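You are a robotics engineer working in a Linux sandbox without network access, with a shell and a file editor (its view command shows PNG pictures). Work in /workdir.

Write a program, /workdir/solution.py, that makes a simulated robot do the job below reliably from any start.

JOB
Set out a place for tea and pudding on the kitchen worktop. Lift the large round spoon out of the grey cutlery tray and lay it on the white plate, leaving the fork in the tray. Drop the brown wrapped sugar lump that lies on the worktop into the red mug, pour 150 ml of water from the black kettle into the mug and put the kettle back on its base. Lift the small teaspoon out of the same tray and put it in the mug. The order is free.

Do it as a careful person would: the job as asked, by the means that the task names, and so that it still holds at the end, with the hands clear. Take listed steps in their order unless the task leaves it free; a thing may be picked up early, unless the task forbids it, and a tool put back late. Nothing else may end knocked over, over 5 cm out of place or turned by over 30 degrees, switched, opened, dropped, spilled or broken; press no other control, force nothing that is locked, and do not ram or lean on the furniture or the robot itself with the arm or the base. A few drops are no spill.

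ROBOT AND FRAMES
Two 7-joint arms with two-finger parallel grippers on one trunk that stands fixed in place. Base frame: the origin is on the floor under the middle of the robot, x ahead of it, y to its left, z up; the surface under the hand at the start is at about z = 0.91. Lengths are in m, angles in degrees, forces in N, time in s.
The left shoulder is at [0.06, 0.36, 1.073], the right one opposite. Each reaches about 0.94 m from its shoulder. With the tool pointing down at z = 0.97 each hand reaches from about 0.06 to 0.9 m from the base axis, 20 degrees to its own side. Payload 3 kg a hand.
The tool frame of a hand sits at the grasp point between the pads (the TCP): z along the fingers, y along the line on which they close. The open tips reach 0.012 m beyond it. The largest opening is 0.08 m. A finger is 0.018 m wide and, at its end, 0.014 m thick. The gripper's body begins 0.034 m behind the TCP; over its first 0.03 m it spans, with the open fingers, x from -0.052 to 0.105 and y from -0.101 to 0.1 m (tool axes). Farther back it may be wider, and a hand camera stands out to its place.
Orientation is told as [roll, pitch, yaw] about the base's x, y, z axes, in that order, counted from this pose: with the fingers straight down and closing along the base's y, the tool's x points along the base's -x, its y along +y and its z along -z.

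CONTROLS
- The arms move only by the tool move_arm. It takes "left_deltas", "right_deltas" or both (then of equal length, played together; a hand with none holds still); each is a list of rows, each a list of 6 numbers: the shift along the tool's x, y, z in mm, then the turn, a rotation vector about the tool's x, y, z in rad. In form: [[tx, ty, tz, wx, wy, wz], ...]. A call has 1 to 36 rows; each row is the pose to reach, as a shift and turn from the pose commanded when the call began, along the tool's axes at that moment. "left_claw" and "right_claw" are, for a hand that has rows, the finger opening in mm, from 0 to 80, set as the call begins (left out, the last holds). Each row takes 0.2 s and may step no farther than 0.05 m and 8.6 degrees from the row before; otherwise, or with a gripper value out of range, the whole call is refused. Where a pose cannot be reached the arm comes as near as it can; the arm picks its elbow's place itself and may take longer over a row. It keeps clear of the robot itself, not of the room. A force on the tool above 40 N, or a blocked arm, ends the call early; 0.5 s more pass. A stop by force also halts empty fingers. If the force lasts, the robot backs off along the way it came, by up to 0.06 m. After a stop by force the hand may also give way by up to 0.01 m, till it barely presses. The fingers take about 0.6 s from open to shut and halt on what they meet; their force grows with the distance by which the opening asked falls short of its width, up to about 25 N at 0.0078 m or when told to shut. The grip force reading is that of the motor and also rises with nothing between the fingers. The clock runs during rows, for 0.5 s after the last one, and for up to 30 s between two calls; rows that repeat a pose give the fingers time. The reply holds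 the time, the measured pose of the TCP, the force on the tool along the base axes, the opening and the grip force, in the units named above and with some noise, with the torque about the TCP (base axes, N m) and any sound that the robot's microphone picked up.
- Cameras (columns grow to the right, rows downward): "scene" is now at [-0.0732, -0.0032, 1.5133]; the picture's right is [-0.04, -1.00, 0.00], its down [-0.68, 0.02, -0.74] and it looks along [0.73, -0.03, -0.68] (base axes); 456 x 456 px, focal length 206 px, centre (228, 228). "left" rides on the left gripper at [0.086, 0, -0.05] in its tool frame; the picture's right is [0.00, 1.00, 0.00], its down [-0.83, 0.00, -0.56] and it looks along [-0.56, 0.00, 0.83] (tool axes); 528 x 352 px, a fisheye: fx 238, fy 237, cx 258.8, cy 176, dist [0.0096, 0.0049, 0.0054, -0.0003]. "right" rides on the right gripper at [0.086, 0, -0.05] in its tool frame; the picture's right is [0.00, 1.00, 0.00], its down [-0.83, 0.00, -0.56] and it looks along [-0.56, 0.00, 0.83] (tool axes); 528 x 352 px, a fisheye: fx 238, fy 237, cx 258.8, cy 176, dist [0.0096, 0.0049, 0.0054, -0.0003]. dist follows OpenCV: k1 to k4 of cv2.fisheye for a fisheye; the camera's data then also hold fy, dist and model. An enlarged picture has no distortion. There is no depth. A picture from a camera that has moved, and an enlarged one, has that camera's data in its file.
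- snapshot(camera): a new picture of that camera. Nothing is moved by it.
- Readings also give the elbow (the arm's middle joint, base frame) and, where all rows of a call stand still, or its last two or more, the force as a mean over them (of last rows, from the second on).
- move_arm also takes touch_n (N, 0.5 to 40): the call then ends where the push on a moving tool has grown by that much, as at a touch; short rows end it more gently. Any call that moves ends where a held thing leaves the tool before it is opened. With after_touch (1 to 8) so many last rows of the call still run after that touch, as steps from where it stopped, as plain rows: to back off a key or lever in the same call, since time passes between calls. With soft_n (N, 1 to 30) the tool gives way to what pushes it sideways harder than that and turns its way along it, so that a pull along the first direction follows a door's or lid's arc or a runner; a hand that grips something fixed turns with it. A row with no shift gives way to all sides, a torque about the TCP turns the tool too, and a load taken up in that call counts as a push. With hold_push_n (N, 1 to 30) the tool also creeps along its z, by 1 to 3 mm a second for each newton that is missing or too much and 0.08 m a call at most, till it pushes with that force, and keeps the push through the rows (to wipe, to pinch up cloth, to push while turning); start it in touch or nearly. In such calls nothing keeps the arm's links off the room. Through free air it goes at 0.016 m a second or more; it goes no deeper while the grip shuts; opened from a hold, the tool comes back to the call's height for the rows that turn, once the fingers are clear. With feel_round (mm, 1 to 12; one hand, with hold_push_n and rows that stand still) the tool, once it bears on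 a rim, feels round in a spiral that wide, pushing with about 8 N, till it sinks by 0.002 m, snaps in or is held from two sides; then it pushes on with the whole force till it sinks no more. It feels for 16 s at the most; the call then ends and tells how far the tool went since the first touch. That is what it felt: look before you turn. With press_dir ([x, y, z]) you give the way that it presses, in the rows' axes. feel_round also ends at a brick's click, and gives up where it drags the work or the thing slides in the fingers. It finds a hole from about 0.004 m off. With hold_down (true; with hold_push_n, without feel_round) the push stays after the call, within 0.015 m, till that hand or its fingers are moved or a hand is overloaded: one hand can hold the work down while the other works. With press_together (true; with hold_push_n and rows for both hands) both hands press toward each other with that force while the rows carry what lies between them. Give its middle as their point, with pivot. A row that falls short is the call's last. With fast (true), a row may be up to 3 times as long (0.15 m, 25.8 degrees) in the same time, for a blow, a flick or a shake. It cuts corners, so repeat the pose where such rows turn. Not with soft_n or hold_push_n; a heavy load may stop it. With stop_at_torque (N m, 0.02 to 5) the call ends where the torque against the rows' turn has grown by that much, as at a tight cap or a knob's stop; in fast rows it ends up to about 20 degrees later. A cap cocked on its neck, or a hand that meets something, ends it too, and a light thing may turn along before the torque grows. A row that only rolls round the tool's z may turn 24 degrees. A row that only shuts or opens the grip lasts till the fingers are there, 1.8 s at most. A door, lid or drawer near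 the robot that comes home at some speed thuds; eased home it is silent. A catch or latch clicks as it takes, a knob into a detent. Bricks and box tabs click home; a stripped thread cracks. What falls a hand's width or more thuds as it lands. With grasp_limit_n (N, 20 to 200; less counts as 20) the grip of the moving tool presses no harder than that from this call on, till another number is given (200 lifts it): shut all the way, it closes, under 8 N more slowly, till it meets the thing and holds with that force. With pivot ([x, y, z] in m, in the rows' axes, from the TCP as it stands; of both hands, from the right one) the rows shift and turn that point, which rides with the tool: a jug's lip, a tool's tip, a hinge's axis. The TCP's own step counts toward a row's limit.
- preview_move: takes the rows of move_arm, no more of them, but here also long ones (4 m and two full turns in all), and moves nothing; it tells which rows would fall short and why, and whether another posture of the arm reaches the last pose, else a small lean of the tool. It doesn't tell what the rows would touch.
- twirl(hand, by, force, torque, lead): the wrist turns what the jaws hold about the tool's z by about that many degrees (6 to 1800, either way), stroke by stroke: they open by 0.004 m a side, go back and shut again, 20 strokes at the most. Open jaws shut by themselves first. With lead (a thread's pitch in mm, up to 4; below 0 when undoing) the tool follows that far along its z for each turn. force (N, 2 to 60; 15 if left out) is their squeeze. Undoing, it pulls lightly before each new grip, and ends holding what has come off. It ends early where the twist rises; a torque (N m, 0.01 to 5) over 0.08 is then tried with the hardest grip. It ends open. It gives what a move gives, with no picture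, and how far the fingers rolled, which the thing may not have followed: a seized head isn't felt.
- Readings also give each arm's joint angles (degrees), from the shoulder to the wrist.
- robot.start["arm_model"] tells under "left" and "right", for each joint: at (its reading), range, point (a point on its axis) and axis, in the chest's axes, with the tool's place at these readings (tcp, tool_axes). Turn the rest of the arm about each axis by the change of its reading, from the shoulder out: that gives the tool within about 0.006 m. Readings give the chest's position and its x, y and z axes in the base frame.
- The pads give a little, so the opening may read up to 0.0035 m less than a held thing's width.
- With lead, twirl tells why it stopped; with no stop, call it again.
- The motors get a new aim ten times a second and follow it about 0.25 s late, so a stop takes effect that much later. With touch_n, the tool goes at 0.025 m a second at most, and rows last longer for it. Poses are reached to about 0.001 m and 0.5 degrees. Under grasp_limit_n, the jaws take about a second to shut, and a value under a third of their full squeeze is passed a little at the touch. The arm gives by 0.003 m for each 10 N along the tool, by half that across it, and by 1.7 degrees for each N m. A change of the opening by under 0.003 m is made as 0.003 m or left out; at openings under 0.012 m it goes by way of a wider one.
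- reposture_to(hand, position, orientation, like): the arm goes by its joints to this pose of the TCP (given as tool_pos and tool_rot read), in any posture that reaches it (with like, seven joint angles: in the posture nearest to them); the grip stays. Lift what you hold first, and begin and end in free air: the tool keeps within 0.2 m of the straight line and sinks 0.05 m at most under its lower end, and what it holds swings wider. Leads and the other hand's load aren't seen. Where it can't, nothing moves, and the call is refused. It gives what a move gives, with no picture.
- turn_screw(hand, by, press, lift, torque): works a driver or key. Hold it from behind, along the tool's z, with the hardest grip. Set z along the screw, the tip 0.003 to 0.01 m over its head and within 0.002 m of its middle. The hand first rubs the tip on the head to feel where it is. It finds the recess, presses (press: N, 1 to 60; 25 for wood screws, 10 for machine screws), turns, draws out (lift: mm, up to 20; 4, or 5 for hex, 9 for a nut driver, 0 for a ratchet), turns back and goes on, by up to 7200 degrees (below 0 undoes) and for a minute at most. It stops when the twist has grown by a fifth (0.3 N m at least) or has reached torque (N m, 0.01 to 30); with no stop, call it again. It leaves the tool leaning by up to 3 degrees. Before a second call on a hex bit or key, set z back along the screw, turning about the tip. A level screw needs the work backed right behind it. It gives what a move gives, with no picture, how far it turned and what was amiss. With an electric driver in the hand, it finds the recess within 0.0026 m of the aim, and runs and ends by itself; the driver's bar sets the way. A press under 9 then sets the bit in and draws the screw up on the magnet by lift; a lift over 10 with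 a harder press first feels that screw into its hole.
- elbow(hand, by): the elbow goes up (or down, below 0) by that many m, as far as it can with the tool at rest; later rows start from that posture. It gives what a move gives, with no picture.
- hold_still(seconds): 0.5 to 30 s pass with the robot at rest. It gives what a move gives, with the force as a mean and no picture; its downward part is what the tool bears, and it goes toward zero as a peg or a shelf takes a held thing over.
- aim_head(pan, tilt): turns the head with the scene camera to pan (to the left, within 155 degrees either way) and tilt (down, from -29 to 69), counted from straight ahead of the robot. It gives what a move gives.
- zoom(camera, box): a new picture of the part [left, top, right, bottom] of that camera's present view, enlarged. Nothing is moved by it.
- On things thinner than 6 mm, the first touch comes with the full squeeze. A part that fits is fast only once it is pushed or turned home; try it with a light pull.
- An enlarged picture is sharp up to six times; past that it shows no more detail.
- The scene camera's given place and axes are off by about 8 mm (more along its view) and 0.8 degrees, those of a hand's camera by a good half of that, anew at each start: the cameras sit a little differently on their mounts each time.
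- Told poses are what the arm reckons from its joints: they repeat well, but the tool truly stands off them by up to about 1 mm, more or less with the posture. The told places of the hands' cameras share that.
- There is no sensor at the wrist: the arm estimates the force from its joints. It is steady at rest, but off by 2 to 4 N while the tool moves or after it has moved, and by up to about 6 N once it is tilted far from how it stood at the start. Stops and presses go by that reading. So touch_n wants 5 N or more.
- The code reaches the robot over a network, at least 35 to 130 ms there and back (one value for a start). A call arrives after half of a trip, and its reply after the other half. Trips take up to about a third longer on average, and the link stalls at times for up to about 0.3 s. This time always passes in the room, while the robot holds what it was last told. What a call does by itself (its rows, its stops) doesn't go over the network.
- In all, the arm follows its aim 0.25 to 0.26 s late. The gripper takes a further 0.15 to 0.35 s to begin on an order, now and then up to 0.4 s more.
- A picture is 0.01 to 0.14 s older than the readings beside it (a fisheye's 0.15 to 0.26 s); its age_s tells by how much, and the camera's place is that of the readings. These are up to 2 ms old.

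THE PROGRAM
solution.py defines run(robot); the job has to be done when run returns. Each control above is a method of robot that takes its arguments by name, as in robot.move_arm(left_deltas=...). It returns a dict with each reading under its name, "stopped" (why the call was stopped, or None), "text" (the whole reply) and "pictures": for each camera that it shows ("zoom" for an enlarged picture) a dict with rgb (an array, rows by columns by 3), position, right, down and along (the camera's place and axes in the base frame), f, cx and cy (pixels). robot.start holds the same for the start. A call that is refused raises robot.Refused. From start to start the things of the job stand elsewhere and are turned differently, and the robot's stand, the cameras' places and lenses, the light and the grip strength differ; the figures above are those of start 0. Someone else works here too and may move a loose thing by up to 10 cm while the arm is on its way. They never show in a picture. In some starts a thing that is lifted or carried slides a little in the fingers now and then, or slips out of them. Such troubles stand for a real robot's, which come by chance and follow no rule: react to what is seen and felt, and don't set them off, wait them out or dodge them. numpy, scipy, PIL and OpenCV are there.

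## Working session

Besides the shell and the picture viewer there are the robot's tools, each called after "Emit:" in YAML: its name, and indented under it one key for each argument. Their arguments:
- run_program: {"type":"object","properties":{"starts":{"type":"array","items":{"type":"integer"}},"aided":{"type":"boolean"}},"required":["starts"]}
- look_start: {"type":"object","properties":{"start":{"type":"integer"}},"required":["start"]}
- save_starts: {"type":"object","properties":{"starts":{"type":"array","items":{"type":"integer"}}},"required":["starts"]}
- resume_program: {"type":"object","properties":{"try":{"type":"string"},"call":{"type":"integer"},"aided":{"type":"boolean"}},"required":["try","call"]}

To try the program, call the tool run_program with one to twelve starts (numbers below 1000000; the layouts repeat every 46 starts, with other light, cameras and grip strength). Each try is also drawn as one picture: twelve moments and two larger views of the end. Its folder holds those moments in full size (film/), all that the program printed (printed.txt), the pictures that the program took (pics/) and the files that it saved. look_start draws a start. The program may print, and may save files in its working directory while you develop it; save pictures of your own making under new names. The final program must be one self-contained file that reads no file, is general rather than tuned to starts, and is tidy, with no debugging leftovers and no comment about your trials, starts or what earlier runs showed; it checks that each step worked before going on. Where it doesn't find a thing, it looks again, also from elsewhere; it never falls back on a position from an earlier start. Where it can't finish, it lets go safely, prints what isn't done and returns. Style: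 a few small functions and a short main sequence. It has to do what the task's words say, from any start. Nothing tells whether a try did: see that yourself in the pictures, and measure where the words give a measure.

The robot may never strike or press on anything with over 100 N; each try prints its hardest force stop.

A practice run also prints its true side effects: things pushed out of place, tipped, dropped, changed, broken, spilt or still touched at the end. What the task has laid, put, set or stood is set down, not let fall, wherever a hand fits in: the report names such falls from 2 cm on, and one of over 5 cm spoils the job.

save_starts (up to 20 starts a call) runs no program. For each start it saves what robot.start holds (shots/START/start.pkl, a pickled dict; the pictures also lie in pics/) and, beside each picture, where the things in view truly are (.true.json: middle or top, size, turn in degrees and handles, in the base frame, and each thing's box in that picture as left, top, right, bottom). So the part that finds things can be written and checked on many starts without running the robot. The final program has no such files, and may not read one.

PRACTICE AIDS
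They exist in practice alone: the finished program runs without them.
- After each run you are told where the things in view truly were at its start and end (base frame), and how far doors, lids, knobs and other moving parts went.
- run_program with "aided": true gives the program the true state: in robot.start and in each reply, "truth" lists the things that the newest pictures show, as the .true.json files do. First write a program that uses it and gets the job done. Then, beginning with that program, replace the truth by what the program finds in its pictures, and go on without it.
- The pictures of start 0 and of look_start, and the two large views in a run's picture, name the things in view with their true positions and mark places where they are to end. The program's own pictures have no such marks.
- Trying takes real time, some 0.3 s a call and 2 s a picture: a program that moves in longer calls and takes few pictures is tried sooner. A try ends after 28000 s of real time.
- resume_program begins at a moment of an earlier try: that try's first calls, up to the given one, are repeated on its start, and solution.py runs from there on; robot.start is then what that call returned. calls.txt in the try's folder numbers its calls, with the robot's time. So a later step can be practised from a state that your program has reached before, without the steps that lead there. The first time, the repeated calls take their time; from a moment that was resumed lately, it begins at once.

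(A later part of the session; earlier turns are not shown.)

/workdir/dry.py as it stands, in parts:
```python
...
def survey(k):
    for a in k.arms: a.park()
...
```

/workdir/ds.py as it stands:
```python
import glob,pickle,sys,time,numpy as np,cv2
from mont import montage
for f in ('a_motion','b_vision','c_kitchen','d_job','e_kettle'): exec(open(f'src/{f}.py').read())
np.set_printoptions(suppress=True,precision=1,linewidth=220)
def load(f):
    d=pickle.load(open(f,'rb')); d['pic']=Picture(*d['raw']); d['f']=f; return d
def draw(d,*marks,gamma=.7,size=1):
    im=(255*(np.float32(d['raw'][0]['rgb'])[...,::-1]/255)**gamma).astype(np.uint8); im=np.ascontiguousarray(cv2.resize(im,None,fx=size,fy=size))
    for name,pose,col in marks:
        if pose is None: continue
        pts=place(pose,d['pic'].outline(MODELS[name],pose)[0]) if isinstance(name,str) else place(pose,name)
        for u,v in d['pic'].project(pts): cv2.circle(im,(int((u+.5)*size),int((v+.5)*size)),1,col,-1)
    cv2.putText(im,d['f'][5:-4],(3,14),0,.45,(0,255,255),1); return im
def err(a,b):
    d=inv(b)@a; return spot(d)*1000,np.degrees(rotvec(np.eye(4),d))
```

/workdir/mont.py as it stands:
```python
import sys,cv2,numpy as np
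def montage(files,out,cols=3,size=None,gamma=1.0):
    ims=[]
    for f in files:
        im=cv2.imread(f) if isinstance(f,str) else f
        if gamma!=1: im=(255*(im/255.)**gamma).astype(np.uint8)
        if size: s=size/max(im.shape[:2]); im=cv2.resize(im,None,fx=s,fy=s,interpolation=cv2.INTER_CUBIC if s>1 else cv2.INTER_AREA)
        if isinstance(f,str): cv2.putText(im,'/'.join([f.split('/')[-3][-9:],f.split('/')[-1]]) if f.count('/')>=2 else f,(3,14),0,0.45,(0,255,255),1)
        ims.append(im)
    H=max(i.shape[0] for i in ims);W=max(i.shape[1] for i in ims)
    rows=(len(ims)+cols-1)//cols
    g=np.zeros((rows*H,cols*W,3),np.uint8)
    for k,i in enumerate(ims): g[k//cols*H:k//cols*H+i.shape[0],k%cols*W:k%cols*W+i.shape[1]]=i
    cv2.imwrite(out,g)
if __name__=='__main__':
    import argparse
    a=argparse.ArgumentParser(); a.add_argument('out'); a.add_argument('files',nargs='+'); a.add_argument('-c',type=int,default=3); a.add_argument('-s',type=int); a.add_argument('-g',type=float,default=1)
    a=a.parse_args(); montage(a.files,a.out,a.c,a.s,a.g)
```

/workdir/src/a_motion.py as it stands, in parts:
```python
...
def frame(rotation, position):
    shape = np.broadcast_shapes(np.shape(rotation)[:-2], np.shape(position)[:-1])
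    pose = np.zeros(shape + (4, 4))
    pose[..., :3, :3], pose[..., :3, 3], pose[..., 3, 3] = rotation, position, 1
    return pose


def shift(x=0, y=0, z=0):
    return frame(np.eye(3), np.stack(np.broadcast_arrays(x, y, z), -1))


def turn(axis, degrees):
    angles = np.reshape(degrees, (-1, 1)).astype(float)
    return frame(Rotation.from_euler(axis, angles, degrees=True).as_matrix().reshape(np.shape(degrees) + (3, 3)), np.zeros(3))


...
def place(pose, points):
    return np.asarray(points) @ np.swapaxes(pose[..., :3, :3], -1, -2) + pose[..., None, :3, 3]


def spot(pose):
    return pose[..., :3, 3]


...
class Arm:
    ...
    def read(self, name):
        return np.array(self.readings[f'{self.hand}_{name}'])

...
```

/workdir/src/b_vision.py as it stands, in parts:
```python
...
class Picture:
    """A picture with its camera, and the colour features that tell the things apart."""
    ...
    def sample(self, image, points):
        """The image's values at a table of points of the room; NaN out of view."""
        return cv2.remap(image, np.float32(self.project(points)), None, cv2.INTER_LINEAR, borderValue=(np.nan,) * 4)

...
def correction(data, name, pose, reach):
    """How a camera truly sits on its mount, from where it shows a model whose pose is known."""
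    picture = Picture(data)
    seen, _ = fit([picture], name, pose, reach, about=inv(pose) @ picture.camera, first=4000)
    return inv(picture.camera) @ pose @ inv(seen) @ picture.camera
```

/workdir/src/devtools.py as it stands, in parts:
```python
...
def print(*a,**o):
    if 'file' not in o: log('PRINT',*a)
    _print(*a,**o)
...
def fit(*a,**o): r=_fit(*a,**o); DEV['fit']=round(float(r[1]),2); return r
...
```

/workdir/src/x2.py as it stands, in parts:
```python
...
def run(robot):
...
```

View /workdir/mine/m.png

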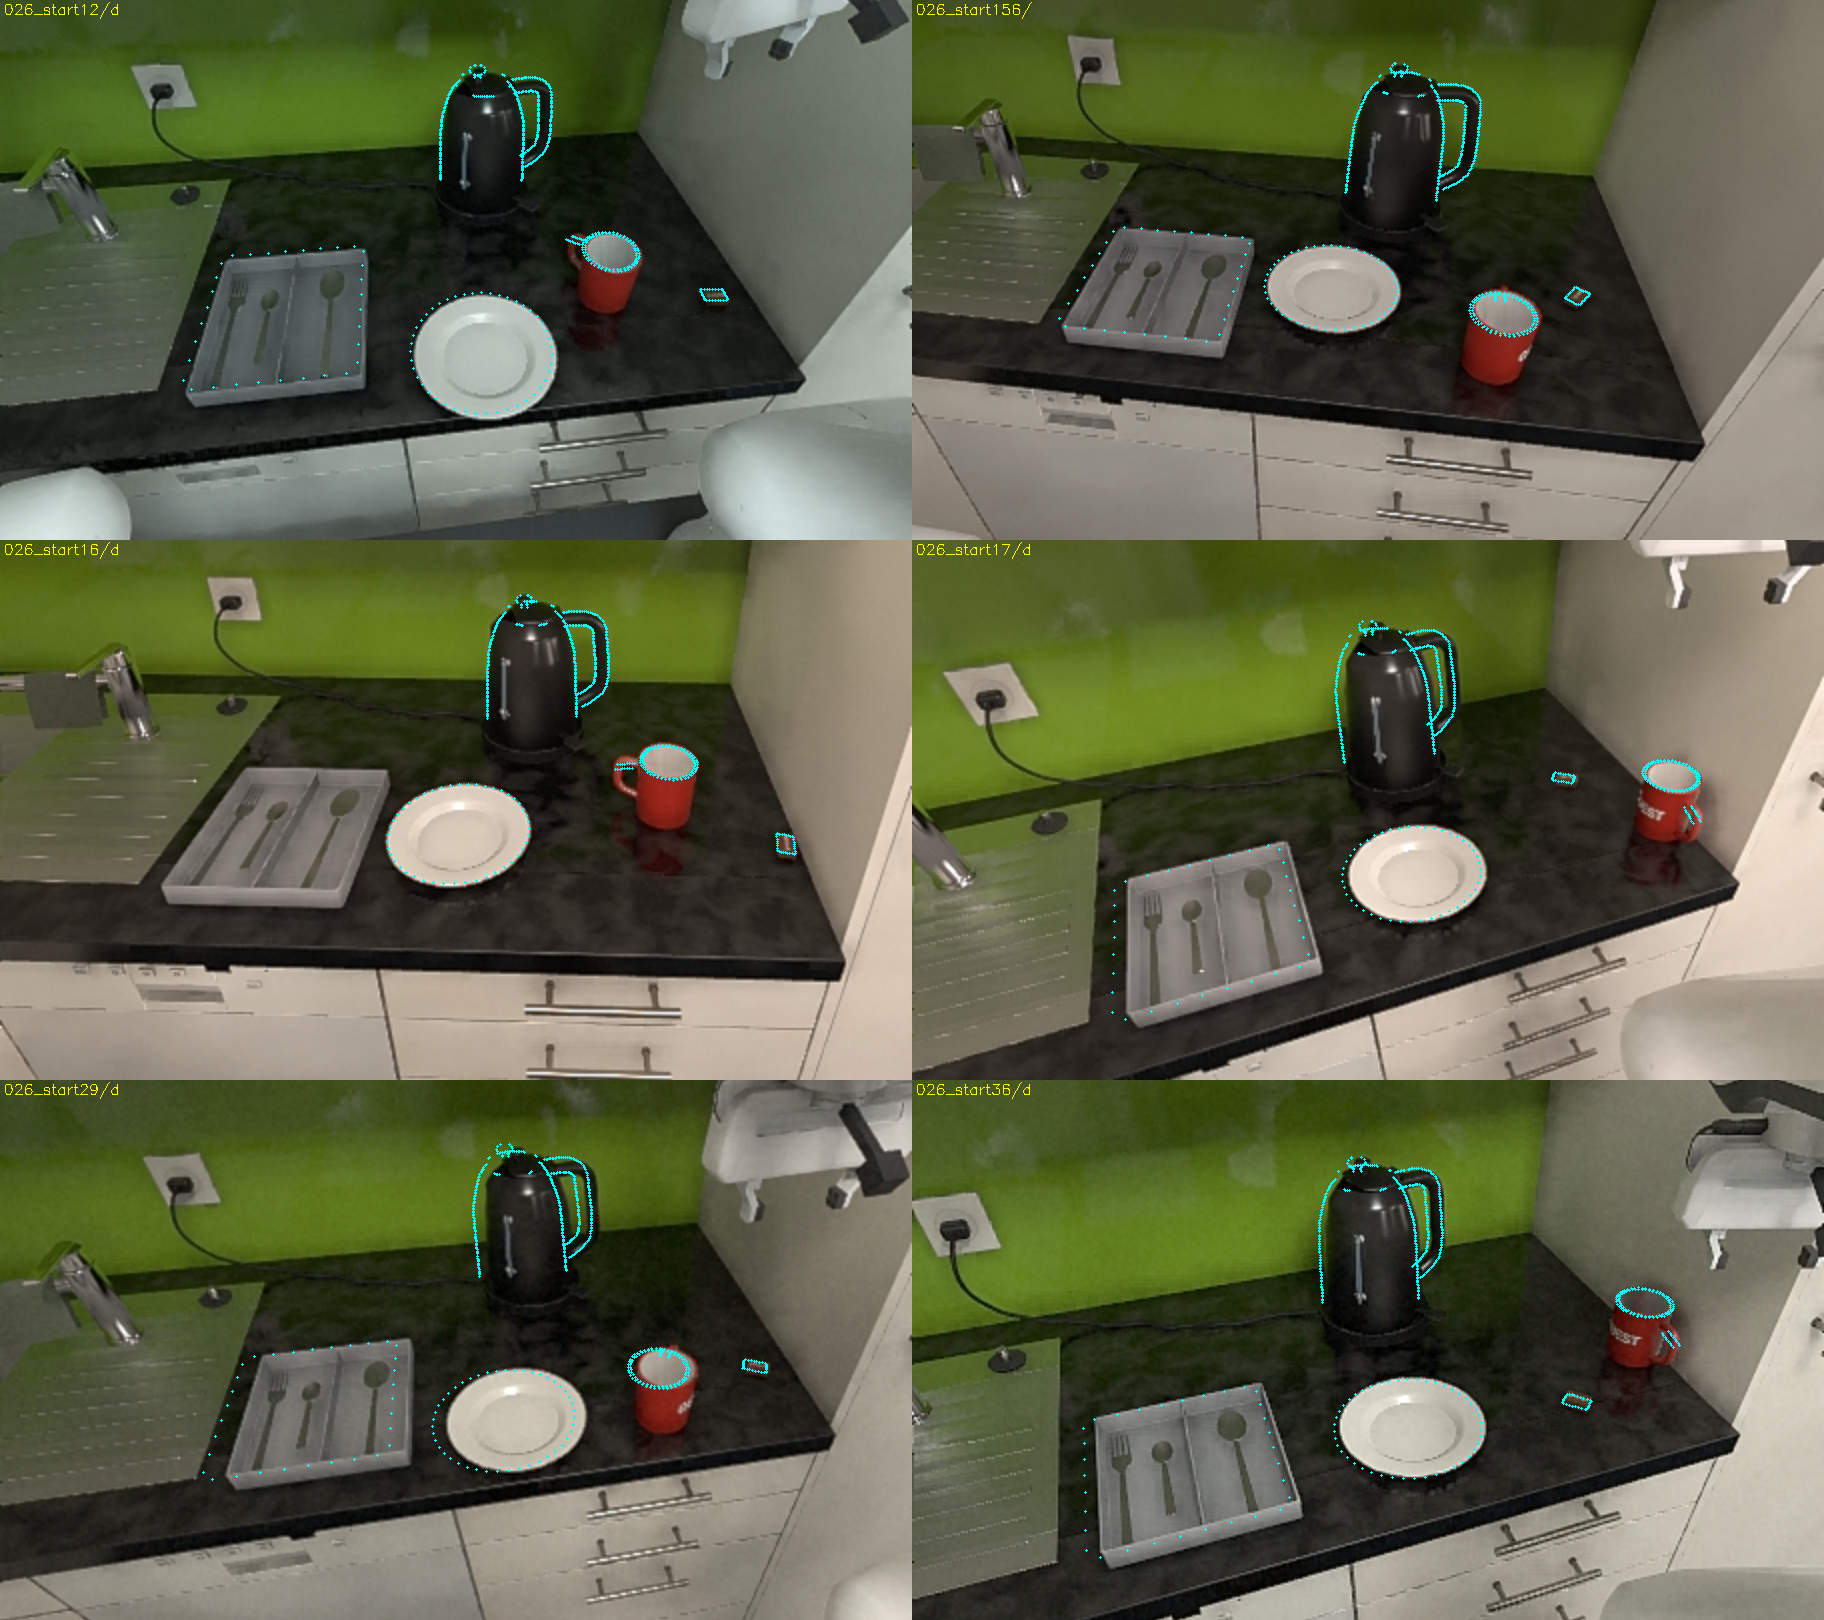

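```bash
cd /workdir; cat > e6.py <<'E'
exec(open('/workdir/ds.py').read())
import json
fs=sorted(glob.glob('runs/026*/*survey.pkl'))+['runs/025_start0/d011_survey.pkl',sorted(glob.glob('runs/025_start3/*survey.pkl'))[0]]
for f in fs:
    d=load(f); T=d['true']; run=f.rsplit('/',1)[0]; sc=sorted(glob.glob(run+'/pics/*scene.png'))[1]
    data=json.load(open(sc[:-3]+'json')); data['rgb']=cv2.imread(sc)[...,::-1]; room=d['poses']['room']
    K=T['kettle']; tr=frame(K[:3,:3],spot(K)*(1,1,0))@turn('z',78)@shift(.18,-.374)
    out=f'{run[5:]:13s} room {err(room,tr)[0][:2]} '
    for src in (data,d['raw'][0]):
      for reach in ((0,0,0,2,2,2),(.004,.004,.004,2,2,2),(0,0,0,0,0,0)):
        if src is not data and reach[3]==0: continue
        p=Picture(d['raw'][0],correction(src,'room',room,reach))
        e=[np.linalg.norm(err(fit([p],n,T[n],(.04,.04))[0],T[n])[0]) for n in ('plate','mug')]
        out+=' %4.1f %4.1f |'%tuple(e)
    c=lambda n,z,pts:np.round(np.median(d['pic'].sample(d['pic'].rgb,place(fit([d['pic']],n,T[n],(.012,.012))[0],pts)[None])[0],0))
    print(out,'sugar',c('sugar',0,[(x,y,.012) for x in (-.01,0,.01) for y in (-.007,.007)]))
E
export OMP_NUM_THREADS=1 OPENBLAS_NUM_THREADS=1; python3 e6.py
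```

```text
026_start12   room [-3.6  6.1]   4.3  7.3 |  5.5  7.5 | 11.9 19.5 |  2.9  7.4 |  3.7  7.9 | sugar [40. 33. 25.]
026_start156  room [3.1 5.8]   2.7 13.8 |  3.2 13.3 | 19.1 30.0 |  2.7 15.5 |  3.5 18.1 | sugar [42. 29. 19.]
026_start16   room [-2.   0.8]   6.7  6.2 |  6.4  6.3 | 10.2  5.9 |  6.1  6.3 |  4.7  5.0 | sugar [50. 32. 21.]
026_start17   room [ 2.1 -1.9]   3.0  7.8 |  1.3  5.1 | 16.4 15.5 |  4.6  0.9 |  3.7  1.1 | sugar [47. 35. 25.]
026_start29   room [ 1.4 -2. ]   5.8 13.9 |  4.8 13.3 |  9.4 19.9 |  4.2 13.4 |  4.9 16.3 | sugar [48. 34. 24.]
026_start36   room [4.8 0.7]   6.5  0.8 |  5.4  1.2 | 12.3 29.4 |  6.7  1.3 |  7.2  0.7 | sugar [48. 34. 23.]
026_start6    room [-0.6 -5.7]   0.9  2.9 |  1.0  2.9 | 13.4 16.6 |  0.7  2.2 |  2.3  3.8 | sugar [37. 27. 21.]
026_start64   room [-1.3  1.6]   6.8  9.3 |  7.6  9.2 | 13.0  8.7 |  5.4  9.6 |  3.9 11.6 | sugar [52. 37. 25.]
025_start0    room [-0.1  1.5]   3.4  5.7 |  2.9  4.5 |  7.5 11.7 |  3.4  5.1 |  3.1  3.8 | sugar [84. 66. 53.]
025_start3    room [1.3 1. ]   3.8  0.8 |  2.6  1.7 |  7.1 15.6 |  2.4  0.5 |  2.0  2.1 | sugar [60. 40. 25.]
```

```bash
cd /workdir && ls && wc -l src/*.py && cat build.sh && cat src/a_motion.py
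```

```text
__pycache__
build.sh
dev.py
dry.py
ds.py
e1.py
e2.py
e3.py
e4.py
e5.py
e6.py
geo.py
kin.py
layouts.py
mine
mont.py
pics
plantest.py
reach.py
rect.py
room.py
runs
shots
solution.py
src
src_old
src_old2
start0
study.py
study2.py
study3.py
study4.py
study5.py
study6.py
study7.py
t1.py
t10.py
t2.py
t3.py
t4.py
t5.py
t6.py
t7.py
t8.py
t9.py
tst.py
vt.py
  366 src/a_motion.py
  187 src/b_vision.py
  100 src/c_kitchen.py
  181 src/d_job.py
  101 src/devtools.py
  205 src/e_kettle.py
   41 src/exp1.py
   24 src/exp2.py
   41 src/f_main.py
   31 src/kdev.py
   19 src/x1.py
    9 src/x2.py
 1305 total
#!/bin/bash
# usage: build.sh [python list of steps | final]
cd /workdir
if [ "$1" = final ]; then cat src/[a-f]_*.py > solution.py; else cat src/[a-f]_*.py src/devtools.py > solution.py; echo "$1" >> solution.py; fi
python3 -m py_compile solution.py && wc -l solution.py
from collections import namedtuple

import cv2
import numpy as np
from numpy.linalg import inv
from scipy import ndimage
from scipy.interpolate import PchipInterpolator
from scipy.spatial.transform import Rotation

RNG = np.random.default_rng(0)
TOP = 0.91                                       # height of the worktop

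# Obstacles as boxes (x from, to, y from, to, z from, to, rounding of the upright edges) in the frame of what is named first.
# The room's origin lies under the worktop's back right corner, with x into the wall and y to the left.
BULK = {'room worktop': [(-0.61, 1, -2, 3, 0, TOP, 0)],
        'room walls': [(0, 1, -2, 3, 0, 3, 0), (-3, 1, 1.43, 3, 0, 3, 0)],
        'room cabinet': [(-0.595, 1, -2, 0, 0, 3, 0), (-0.635, 0, -2, -0.035, 0, 3, 0)],
        'room cupboards': [(-0.355, 1, -2, 3, 1.375, 3, 0), (-0.39, 0, 0.47, 0.5, 1.385, 1.62, 0), (-0.39, 0, 0.9, 1.05, 1.385, 1.62, 0)],
        'room tap': [(-0.3, 1, 0.95, 3, 0, 1.25, 0)],
        'head': [(-0.1, -0.1, 0, 0, 0, 1.65, 0.12)],
        'mug': [(0, 0, 0, 0, -1, 0.092, 0.04), (0.04, 0.072, 0, 0, -1, 0.08, 0.007)],
        'plate': [(0, 0, 0, 0, -1, 0.024, 0.095)],
        'sugar': [(-0.017, 0.017, -0.011, 0.011, -1, 0.022, 0)],
        'tray': [(-0.113, 0.113, y, y, -1, 0.03, 0.002) for y in (-0.106, 0, 0.106)]
        + [(x, x, -0.106, 0.106, -1, 0.03, 0.002) for x in (-0.113, 0.113)],
        'base': [(0, 0, 0, 0, -1, 0, 0.087)],
        'kettle': [(0, 0, 0, 0, -1, 0.15, 0.075), (0, 0, 0, 0, -1, 0.215, 0.058), (-0.01, -0.01, 0, 0, -1, 0.238, 0.013),
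                   (0.054, 0.054, -0.093, -0.093, -1, 0.03, 0.02)],
        'kettle handle': [(0.05, 0.12, 0, 0, -1, 0.205, 0.012)]}

# The gripper as balls (x, y, z, radius) in the tool frame: palm, body, side box, camera, its arm, flange.
GRIPPER = ([(0, y, -0.056, 0.023) for y in np.linspace(-0.08, 0.08, 7)]
           + [(0, y, -0.085, 0.029) for y in np.linspace(-0.075, 0.075, 5)]
           + [(-0.036, 0, -0.055, 0.024), (0.092, 0, -0.063, 0.022), (0.055, 0, -0.078, 0.012), (0, 0, -0.13, 0.048)])


# Poses of the tool, one array of candidates for each stop, and the loads (points in the tool frame) taken on at some stops.
Path = namedtuple('Path', 'poses cost loads', defaults=(0, {}))


class Failed(Exception):
    """A step did not work."""


def search(score, low, high, count=200, rounds=20, first=1000):
    """Evolves values between low and high toward the highest score. Gives the best values and their score."""
    values = RNG.uniform(low, high, (first, len(low)))
    best, scores = values[:0], []
    for _ in range(rounds):
        scores = np.concatenate([scores, *map(score, np.array_split(values, len(values) // 400 + 1))])
        order = np.argsort(-scores)[:count // 5]
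        best, scores = np.vstack([best, values])[order], scores[order]
        a, b, c = best[RNG.integers(len(best), size=(3, count))]
        values = np.clip(a + RNG.uniform(0.05, 0.8, (count, 1)) * (b - c), low, high)
    return best[0], scores[0]


# ---------------------------------------------------------------- poses (4 x 4 matrices, or arrays of them)

def frame(rotation, position):
    shape = np.broadcast_shapes(np.shape(rotation)[:-2], np.shape(position)[:-1])
    pose = np.zeros(shape + (4, 4))
    pose[..., :3, :3], pose[..., :3, 3], pose[..., 3, 3] = rotation, position, 1
    return pose


def shift(x=0, y=0, z=0):
    return frame(np.eye(3), np.stack(np.broadcast_arrays(x, y, z), -1))


def turn(axis, degrees):
    angles = np.reshape(degrees, (-1, 1)).astype(float)
    return frame(Rotation.from_euler(axis, angles, degrees=True).as_matrix().reshape(np.shape(degrees) + (3, 3)), np.zeros(3))


def tool(heading, lean=0, spin=0):
    """The fingers lean from straight down toward a heading; with spin 0 the camera trails, with 180 it leads."""
    return turn('z', heading) @ turn('y', 180 - np.asarray(lean)) @ turn('z', spin)


def place(pose, points):
    return np.asarray(points) @ np.swapaxes(pose[..., :3, :3], -1, -2) + pose[..., None, :3, 3]


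def spot(pose):
    return pose[..., :3, 3]


def heading_of(pose):
    return np.degrees(np.arctan2(pose[..., 1, 0], pose[..., 0, 0]))


def wrap(degrees):
    return (degrees + 180) % 360 - 180


def rotvec(a, b):
    """The turn from pose a to pose b, about the base's axes."""
    change = b[..., :3, :3] @ np.swapaxes(a[..., :3, :3], -1, -2)
    return Rotation.from_matrix(change.reshape(-1, 3, 3)).as_rotvec().reshape(change.shape[:-1])


def blend(a, b, share):
    part = rotvec(a, b) * share
    change = Rotation.from_rotvec(part.reshape(-1, 3)).as_matrix().reshape(part.shape + (3,))
    return frame(change @ a[..., :3, :3], spot(a) + (spot(b) - spot(a)) * share)


def between(a, b, steps):
    return [blend(a, b, (i + 1) / steps) for i in range(steps)]


# ---------------------------------------------------------------- free space

def beyond(a, b):
    """Signed distance from a corner, from the distances beyond its two faces."""
    return np.sqrt(np.maximum(a, 0) ** 2 + np.maximum(b, 0) ** 2) + np.minimum(np.maximum(a, b), 0)


def distance(poses, points, but=()):
    """From points to the nearest of the obstacles whose poses are known."""
    gaps, columns = [], np.float32(points.reshape(-1, 3).T)
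    for name, boxes in BULK.items():
        pose = poses.get(name.split()[0])
        if pose is not None and not name.startswith(tuple(but)):
            x, y, z = np.float32(pose[:3, :3].T) @ (columns - np.float32(pose[:3, 3:]))
            for x0, x1, y0, y1, z0, z1, rounding in boxes:
                aside = beyond(np.maximum(x0 - x, x - x1), np.maximum(y0 - y, y - y1))
                gaps.append(beyond(aside - rounding, np.maximum(z0 - z, z - z1)))
    return np.min(gaps, 0).reshape(points.shape[:-1])


def least_gap(a, b, reach):
    """Between two sets of balls whose radii add up to reach."""
    a, b = np.float32(a), np.float32(b)
    squares = np.einsum('...i,...i', a, a)[..., None] + np.einsum('...i,...i', b, b)[..., None, :] - 2 * a @ np.swapaxes(b, -1, -2)
    return (np.sqrt(np.abs(squares)) - np.float32(reach)).reshape(*a.shape[:-2], -1).min(-1)


def fingers(opening):
    """Points of the fingers at an opening (mm), a little short of their tips so that these may touch what a thing lies on."""
    half = opening / 2000
    return np.array([(x, side * (half + y), z) for side in (-1, 1) for x, y, z in (
        (-0.005, 0.012, 0.002), (0.005, 0.012, 0.002), (0, 0.024, -0.026))])


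# ---------------------------------------------------------------- an arm

class Arm:
    """One arm: its kinematics, a model of its bulk, and moves that are checked against the free space."""

    def __init__(self, robot, hand, poses, readings):
        self.robot, self.hand, self.poses, self.readings = robot, hand, poses, readings
        self.other, self.rest, self.parked = None, self.q, True
        self.load = fingers(80)                  # points of the fingers and of what they hold, in the tool frame
        self.trail = []                          # the poses passed since the fingers shut
        model, chest = robot.start['arm_model'][hand], np.array(robot.start['chest position'])
        self.at = np.array(model['at'])
        self.low, self.high = np.array(model['range']).T
        self.low[1] = -58                        # farther back, the elbow comes too near the trunk
        self.points = p = np.array(model['point']) + chest
        self.axes = np.array(model['axis']) / np.linalg.norm(model['axis'], axis=1)[:, None]
        self.skew = np.cross(np.eye(3), self.axes[:, None])
        self.tcp = frame(Rotation.from_matrix(np.transpose(model['tool_axes'])).as_matrix(), model['tcp'] + chest)
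        side = 1 if hand == 'right' else -1
        ahead, across, down = self.axes[4] * side, self.axes[5] * side, self.tcp[:3, 2]
        offset = p[6] - p[5] - down * ((p[6] - p[5]) @ down)
        balls = [(0, p[1] - (0, 0, z), 0.085) for z in (0, 0.12, 0.24)]
        balls += [(2, p[1] + (p[2] - p[1]) * t, 0.06) for t in (0.35, 0.6, 0.8)]
        balls += [(3, p[3] + self.axes[3] * t, 0.058) for t in (-0.055, 0, 0.055)]
        balls += [(4, p[4] - ahead * t + across * u, r) for t, u, r in (
            (0.33, 0, 0.057), (0.27, 0, 0.057), (0.21, 0, 0.057), (0.15, 0.055, 0.05), (0.08, 0.08, 0.046), (0, 0.075, 0.057))]
        balls += [(5, p[4] + offset * t - down * u, 0.054) for t, u in ((0, 0), (0.5, 0.01), (1, 0.03), (1, -0.025))]
        balls += [(6, place(self.tcp, [ball[:3]])[0], ball[3]) for ball in GRIPPER + [(0, -0.06 * side, -0.125, 0.032)]]
        self.link, self.centres, self.radii = (np.array(column) for column in zip(*balls))

    def read(self, name):
        return np.array(self.readings[f'{self.hand}_{name}'])

    @property
    def q(self):
        return self.read('joint angles')

    @property
    def pose(self):
        rotation = Rotation.from_euler('xyz', self.read('tool_rot'), degrees=True).as_matrix()
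        return frame(rotation, self.read('tool_pos')) @ tool(0)

    # kinematics, for any array of postures

    def links(self, q):
        angle = np.radians(q - self.at)[..., None, None]
        rotation = np.eye(3) + np.sin(angle) * self.skew + (1 - np.cos(angle)) * (self.skew @ self.skew)
        links = frame(rotation, self.points - (rotation @ self.points[..., None])[..., 0])
        for i in range(1, 7):
            links[..., i, :, :] = links[..., i - 1, :, :] @ links[..., i, :, :]
        return links

    def forward(self, q):
        return self.links(q)[..., 6, :, :] @ self.tcp

    def balls(self, q):
        links = self.links(q)
        return np.concatenate([place(links[..., i, :, :], self.centres[self.link == i]) for i in range(7)], -2)

    def solve(self, pose, q, rounds):
        """Damped least-motion steps toward the pose, as the arm itself takes them. Gives the posture and its miss."""
        for _ in range(rounds):
            links = self.links(q)
            now = links[..., 6, :, :] @ self.tcp
            axes = (links[..., :3, :3] @ self.axes[..., None])[..., 0]
            points = (links[..., :3, :3] @ self.points[..., None])[..., 0] + spot(links)
            miss = np.concatenate([spot(pose) - spot(now), 0.3 * rotvec(now, pose)], -1)
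            jacobian = np.concatenate([np.cross(axes, spot(now)[..., None, :] - points), 0.3 * axes], -1)
            square = np.swapaxes(jacobian, -1, -2) @ jacobian + 4e-4 * np.eye(6)
            step = np.degrees(jacobian @ np.linalg.solve(square, miss[..., None]))[..., 0]
            q = np.clip(q + step / np.maximum(1, np.abs(step).max(-1, keepdims=True) / 20), self.low, self.high)
        return q, np.linalg.norm(miss, axis=-1)

    def clearance(self, q, load, but=()):
        """The least gaps of the arm (to the room, the things, the parked other arm and its own upper part) and of its load."""
        balls = self.balls(q)
        moving, far, near = np.sum(self.link < 2), np.sum(self.link < 6), np.sum(self.link < 4)
        room = (distance(self.poses, balls[..., moving:, :], but) - self.radii[moving:]).min(-1)
        other = least_gap(balls, self.other.balls(self.other.rest), self.radii[:, None] + self.other.radii)
        own = least_gap(balls[..., far:, :], balls[..., :near, :], self.radii[far:, None] + self.radii[:near])
        return np.minimum(room, np.minimum(other, own) - 0.02), distance(self.poses, place(self.forward(q), load), but).min(-1)

    def rate(self, path, q, but=()):
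        """Plays candidate paths through. The merit grows with clearance and joint slack, and is below 0 where they fail."""
        ease, fault, travel, load = [], 0, 0, self.load
        for i, pose in enumerate(path.poses):
            last, (q, miss), load = q, self.solve(pose, q, 4), path.loads.get(i, load)
            slack = np.minimum(q - self.low, self.high - q - (0, 0, 0, 3, 0, 0, 0)).min(-1) / 1000
            margins = np.stack([*self.clearance(q, load, but), slack], -1)
            ease.append(np.minimum(margins, (0.04, 0.02, 0.02)))
            fault = np.maximum.reduce(np.broadcast_arrays(fault, 0.004 - margins.min(-1), miss - 0.002))
            travel = travel + np.linalg.norm(q - last, axis=-1)
        merit = 1 + 5 * (np.min(ease, 0) + np.mean(ease, 0) / 2).sum(-1) - path.cost - travel * 1e-4
        return np.where(fault > 0, -fault, merit)

    def plan(self, path, bounds=(), onward=False, but=(), effort=1):
        """Searches a family of paths, begun in any elbow-up posture or onward from the present one.
        Gives the merit, the path's values and its first posture."""
        postures = [self.q] * 2 if onward else [(-60, -40, -110, 30, -155, -20, -200), (130, 70, 110, 160, 155, 120, 110)]
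        low, high = np.hstack([np.reshape(bounds, (-1, 2)).T, postures])

        def score(values):
            candidates = path(*values.T[:-7])
            q = values[:, -7:]
            if not onward:
                q[:] = self.solve(candidates.poses[0], q, 16)[0]
            return self.rate(candidates, q, but) - np.linalg.norm(q - self.q, axis=1) * 2.5e-4

        best, merit = search(score, low, high, 100, int(7 * effort), int(400 * effort))
        return merit, best[:-7], best[-7:]

    # moves

    def note(self, reply):
        self.readings.update(reply)
        return reply['stopped']

    def move(self, *poses, step=0.03, swing=6, claw=None, rest=0, **options):
        """Straight moves through the poses, in rows no longer than step (m) and swing (degrees). Tells of a stop."""
        rows = [self.pose]
        for pose in poses:
            size = max(np.linalg.norm(spot(pose) - spot(rows[-1])) / step, np.degrees(np.linalg.norm(rotvec(rows[-1], pose))) / swing)
            rows += between(rows[-1], pose, max(1, int(np.ceil(size))))
        rows = rows[1:] + rows[-1:] * rest
        if claw is not None:
            options[f'{self.hand}_claw'] = float(claw)
        for part in np.array_split(rows, -(-len(rows) // 36)):
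            self.trail += [self.pose, *part[:-1]]
            local = inv(self.pose) @ part
            options[f'{self.hand}_deltas'] = np.hstack([1000 * spot(local), rotvec(np.eye(4), local)]).tolist()
            stopped = self.note(self.robot.move_arm(**options))
            if stopped:
                return stopped

    def go(self, *poses, **options):
        stopped = self.move(*poses, **options)
        if stopped:
            raise Failed(stopped)

    def touch(self, pose):
        """Feels its way to a pose, and eases off where it meets something. Tells whether it did."""
        stopped = self.move(pose, step=0.0015, swing=1, touch_n=6)
        if stopped:
            self.go(shift(z=0.0008) @ self.pose)
        return bool(stopped)

    def grip(self, opening):
        """Sets the fingers (mm) and gives the width that they reach (m)."""
        self.note(self.robot.move_arm(**{f'{self.hand}_deltas': [[0] * 6] * 3, f'{self.hand}_claw': float(opening)}))
        self.load, self.trail = fingers(opening), []
        return self.read('width')

    def route(self, goal, shortest):
        """Postures that lead to the goal with room to spare: a tree of ways grows from each end until the two meet."""
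        ends = np.array([self.q, goal])
        gaps = np.minimum(*self.clearance(ends, self.load)) - 0.006
        low, high = np.maximum(ends.min(0) - 70, self.low + 8), np.minimum(ends.max(0) + 70, self.high - 8)

        def free(a, b, room):
            q = np.linspace(a, b, 4 + int(np.abs(b - a).max() / 3), axis=-2)
            wanted = np.minimum(room, (gaps + np.linalg.norm(q[..., None, :] - ends, axis=-1) * 8e-4).min(-1))
            return (np.minimum(*self.clearance(q, self.load)) > wanted).all(-1)

        def nearest(tree, postures):
            tips = np.array([way[-1] for way in tree])
            index = np.linalg.norm(postures[:, None] - tips, axis=2).argmin(1)
            return [tree[i] for i in index], tips[index]

        if shortest and free(*ends, 0.035):
            return [goal]
        trees = [[(end,)] for end in ends]
        for count, room in enumerate(np.linspace(0.035, 0.012, 200)):
            tree, aims = trees[count % 2], RNG.uniform(low, high, (30, 7))
            ways, tips = nearest(tree, aims)
            steps = tips + (aims - tips) * RNG.uniform(8, 45, (30, 1)) / np.linalg.norm(aims - tips, axis=1, keepdims=True)
            steps = np.clip(steps, self.low, self.high)
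            grown = np.flatnonzero(free(tips, steps, room))
            tree += [(*ways[i], steps[i]) for i in grown]
            others, tips = nearest(trees[1 - count % 2], steps)
            for i in sorted(grown, key=lambda i: np.linalg.norm(steps[i] - tips[i]))[:3]:
                if free(steps[i], tips[i], room):
                    way, stops = np.array([*ways[i], steps[i], *others[i][::-1]])[::(-1) ** count], []
                    while len(way) > 1:
                        way = way[max(1, np.flatnonzero(free(way[0], way, room) & shortest).max(initial=0)):]
                        stops.append(way[0])
                    return stops
        raise Failed(f'the {self.hand} arm finds no free way')

    def travel(self, goal):
        """Goes to a posture by the joints, in legs short enough for the arm to keep to the planned line."""
        self.other.park()
        self.parked = False
        for attempt in range(5):
            try:
                for stop in self.route(goal, attempt < 2):
                    for q in np.linspace(self.q, stop, 2 + int(np.abs(stop - self.q).max() // (30 if attempt else 70)))[1:]:
                        pose = self.forward(q) @ tool(0)
                        angles = Rotation.from_matrix(pose[:3, :3]).as_euler('xyz', degrees=True)
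                        stopped = self.note(self.robot.reposture_to(hand=self.hand, position=spot(pose).tolist(),
                                                                    orientation=angles.tolist(), like=q.tolist()))
                        if stopped:
                            raise Failed(stopped)
                return
            except self.robot.Refused:
                continue
        raise Failed(f'the {self.hand} arm refuses its way')

    def park(self):
        if not self.parked:
            self.travel(self.rest)
            self.parked = True

    def clear_out(self):
        """Draws back from the cupboards, and goes to rest beside the trunk, out of the other arm's way and the head's view."""
        self.go(shift(*self.poses['room'][:3, :2] @ (-0.07, 0.025)) @ self.pose, step=0.02)
        side = 1 if self.hand == 'left' else -1
        _, _, rest = self.plan(lambda x, y, z, heading: Path([shift(x, side * y, z) @ tool(heading)], (x - y + 0.5) / 4),
                               [(0.25, 0.4), (0.25, 0.55), (1.2, 1.3), (-40, 40)])
        self.travel(rest)
        self.rest, self.parked = rest, True
```

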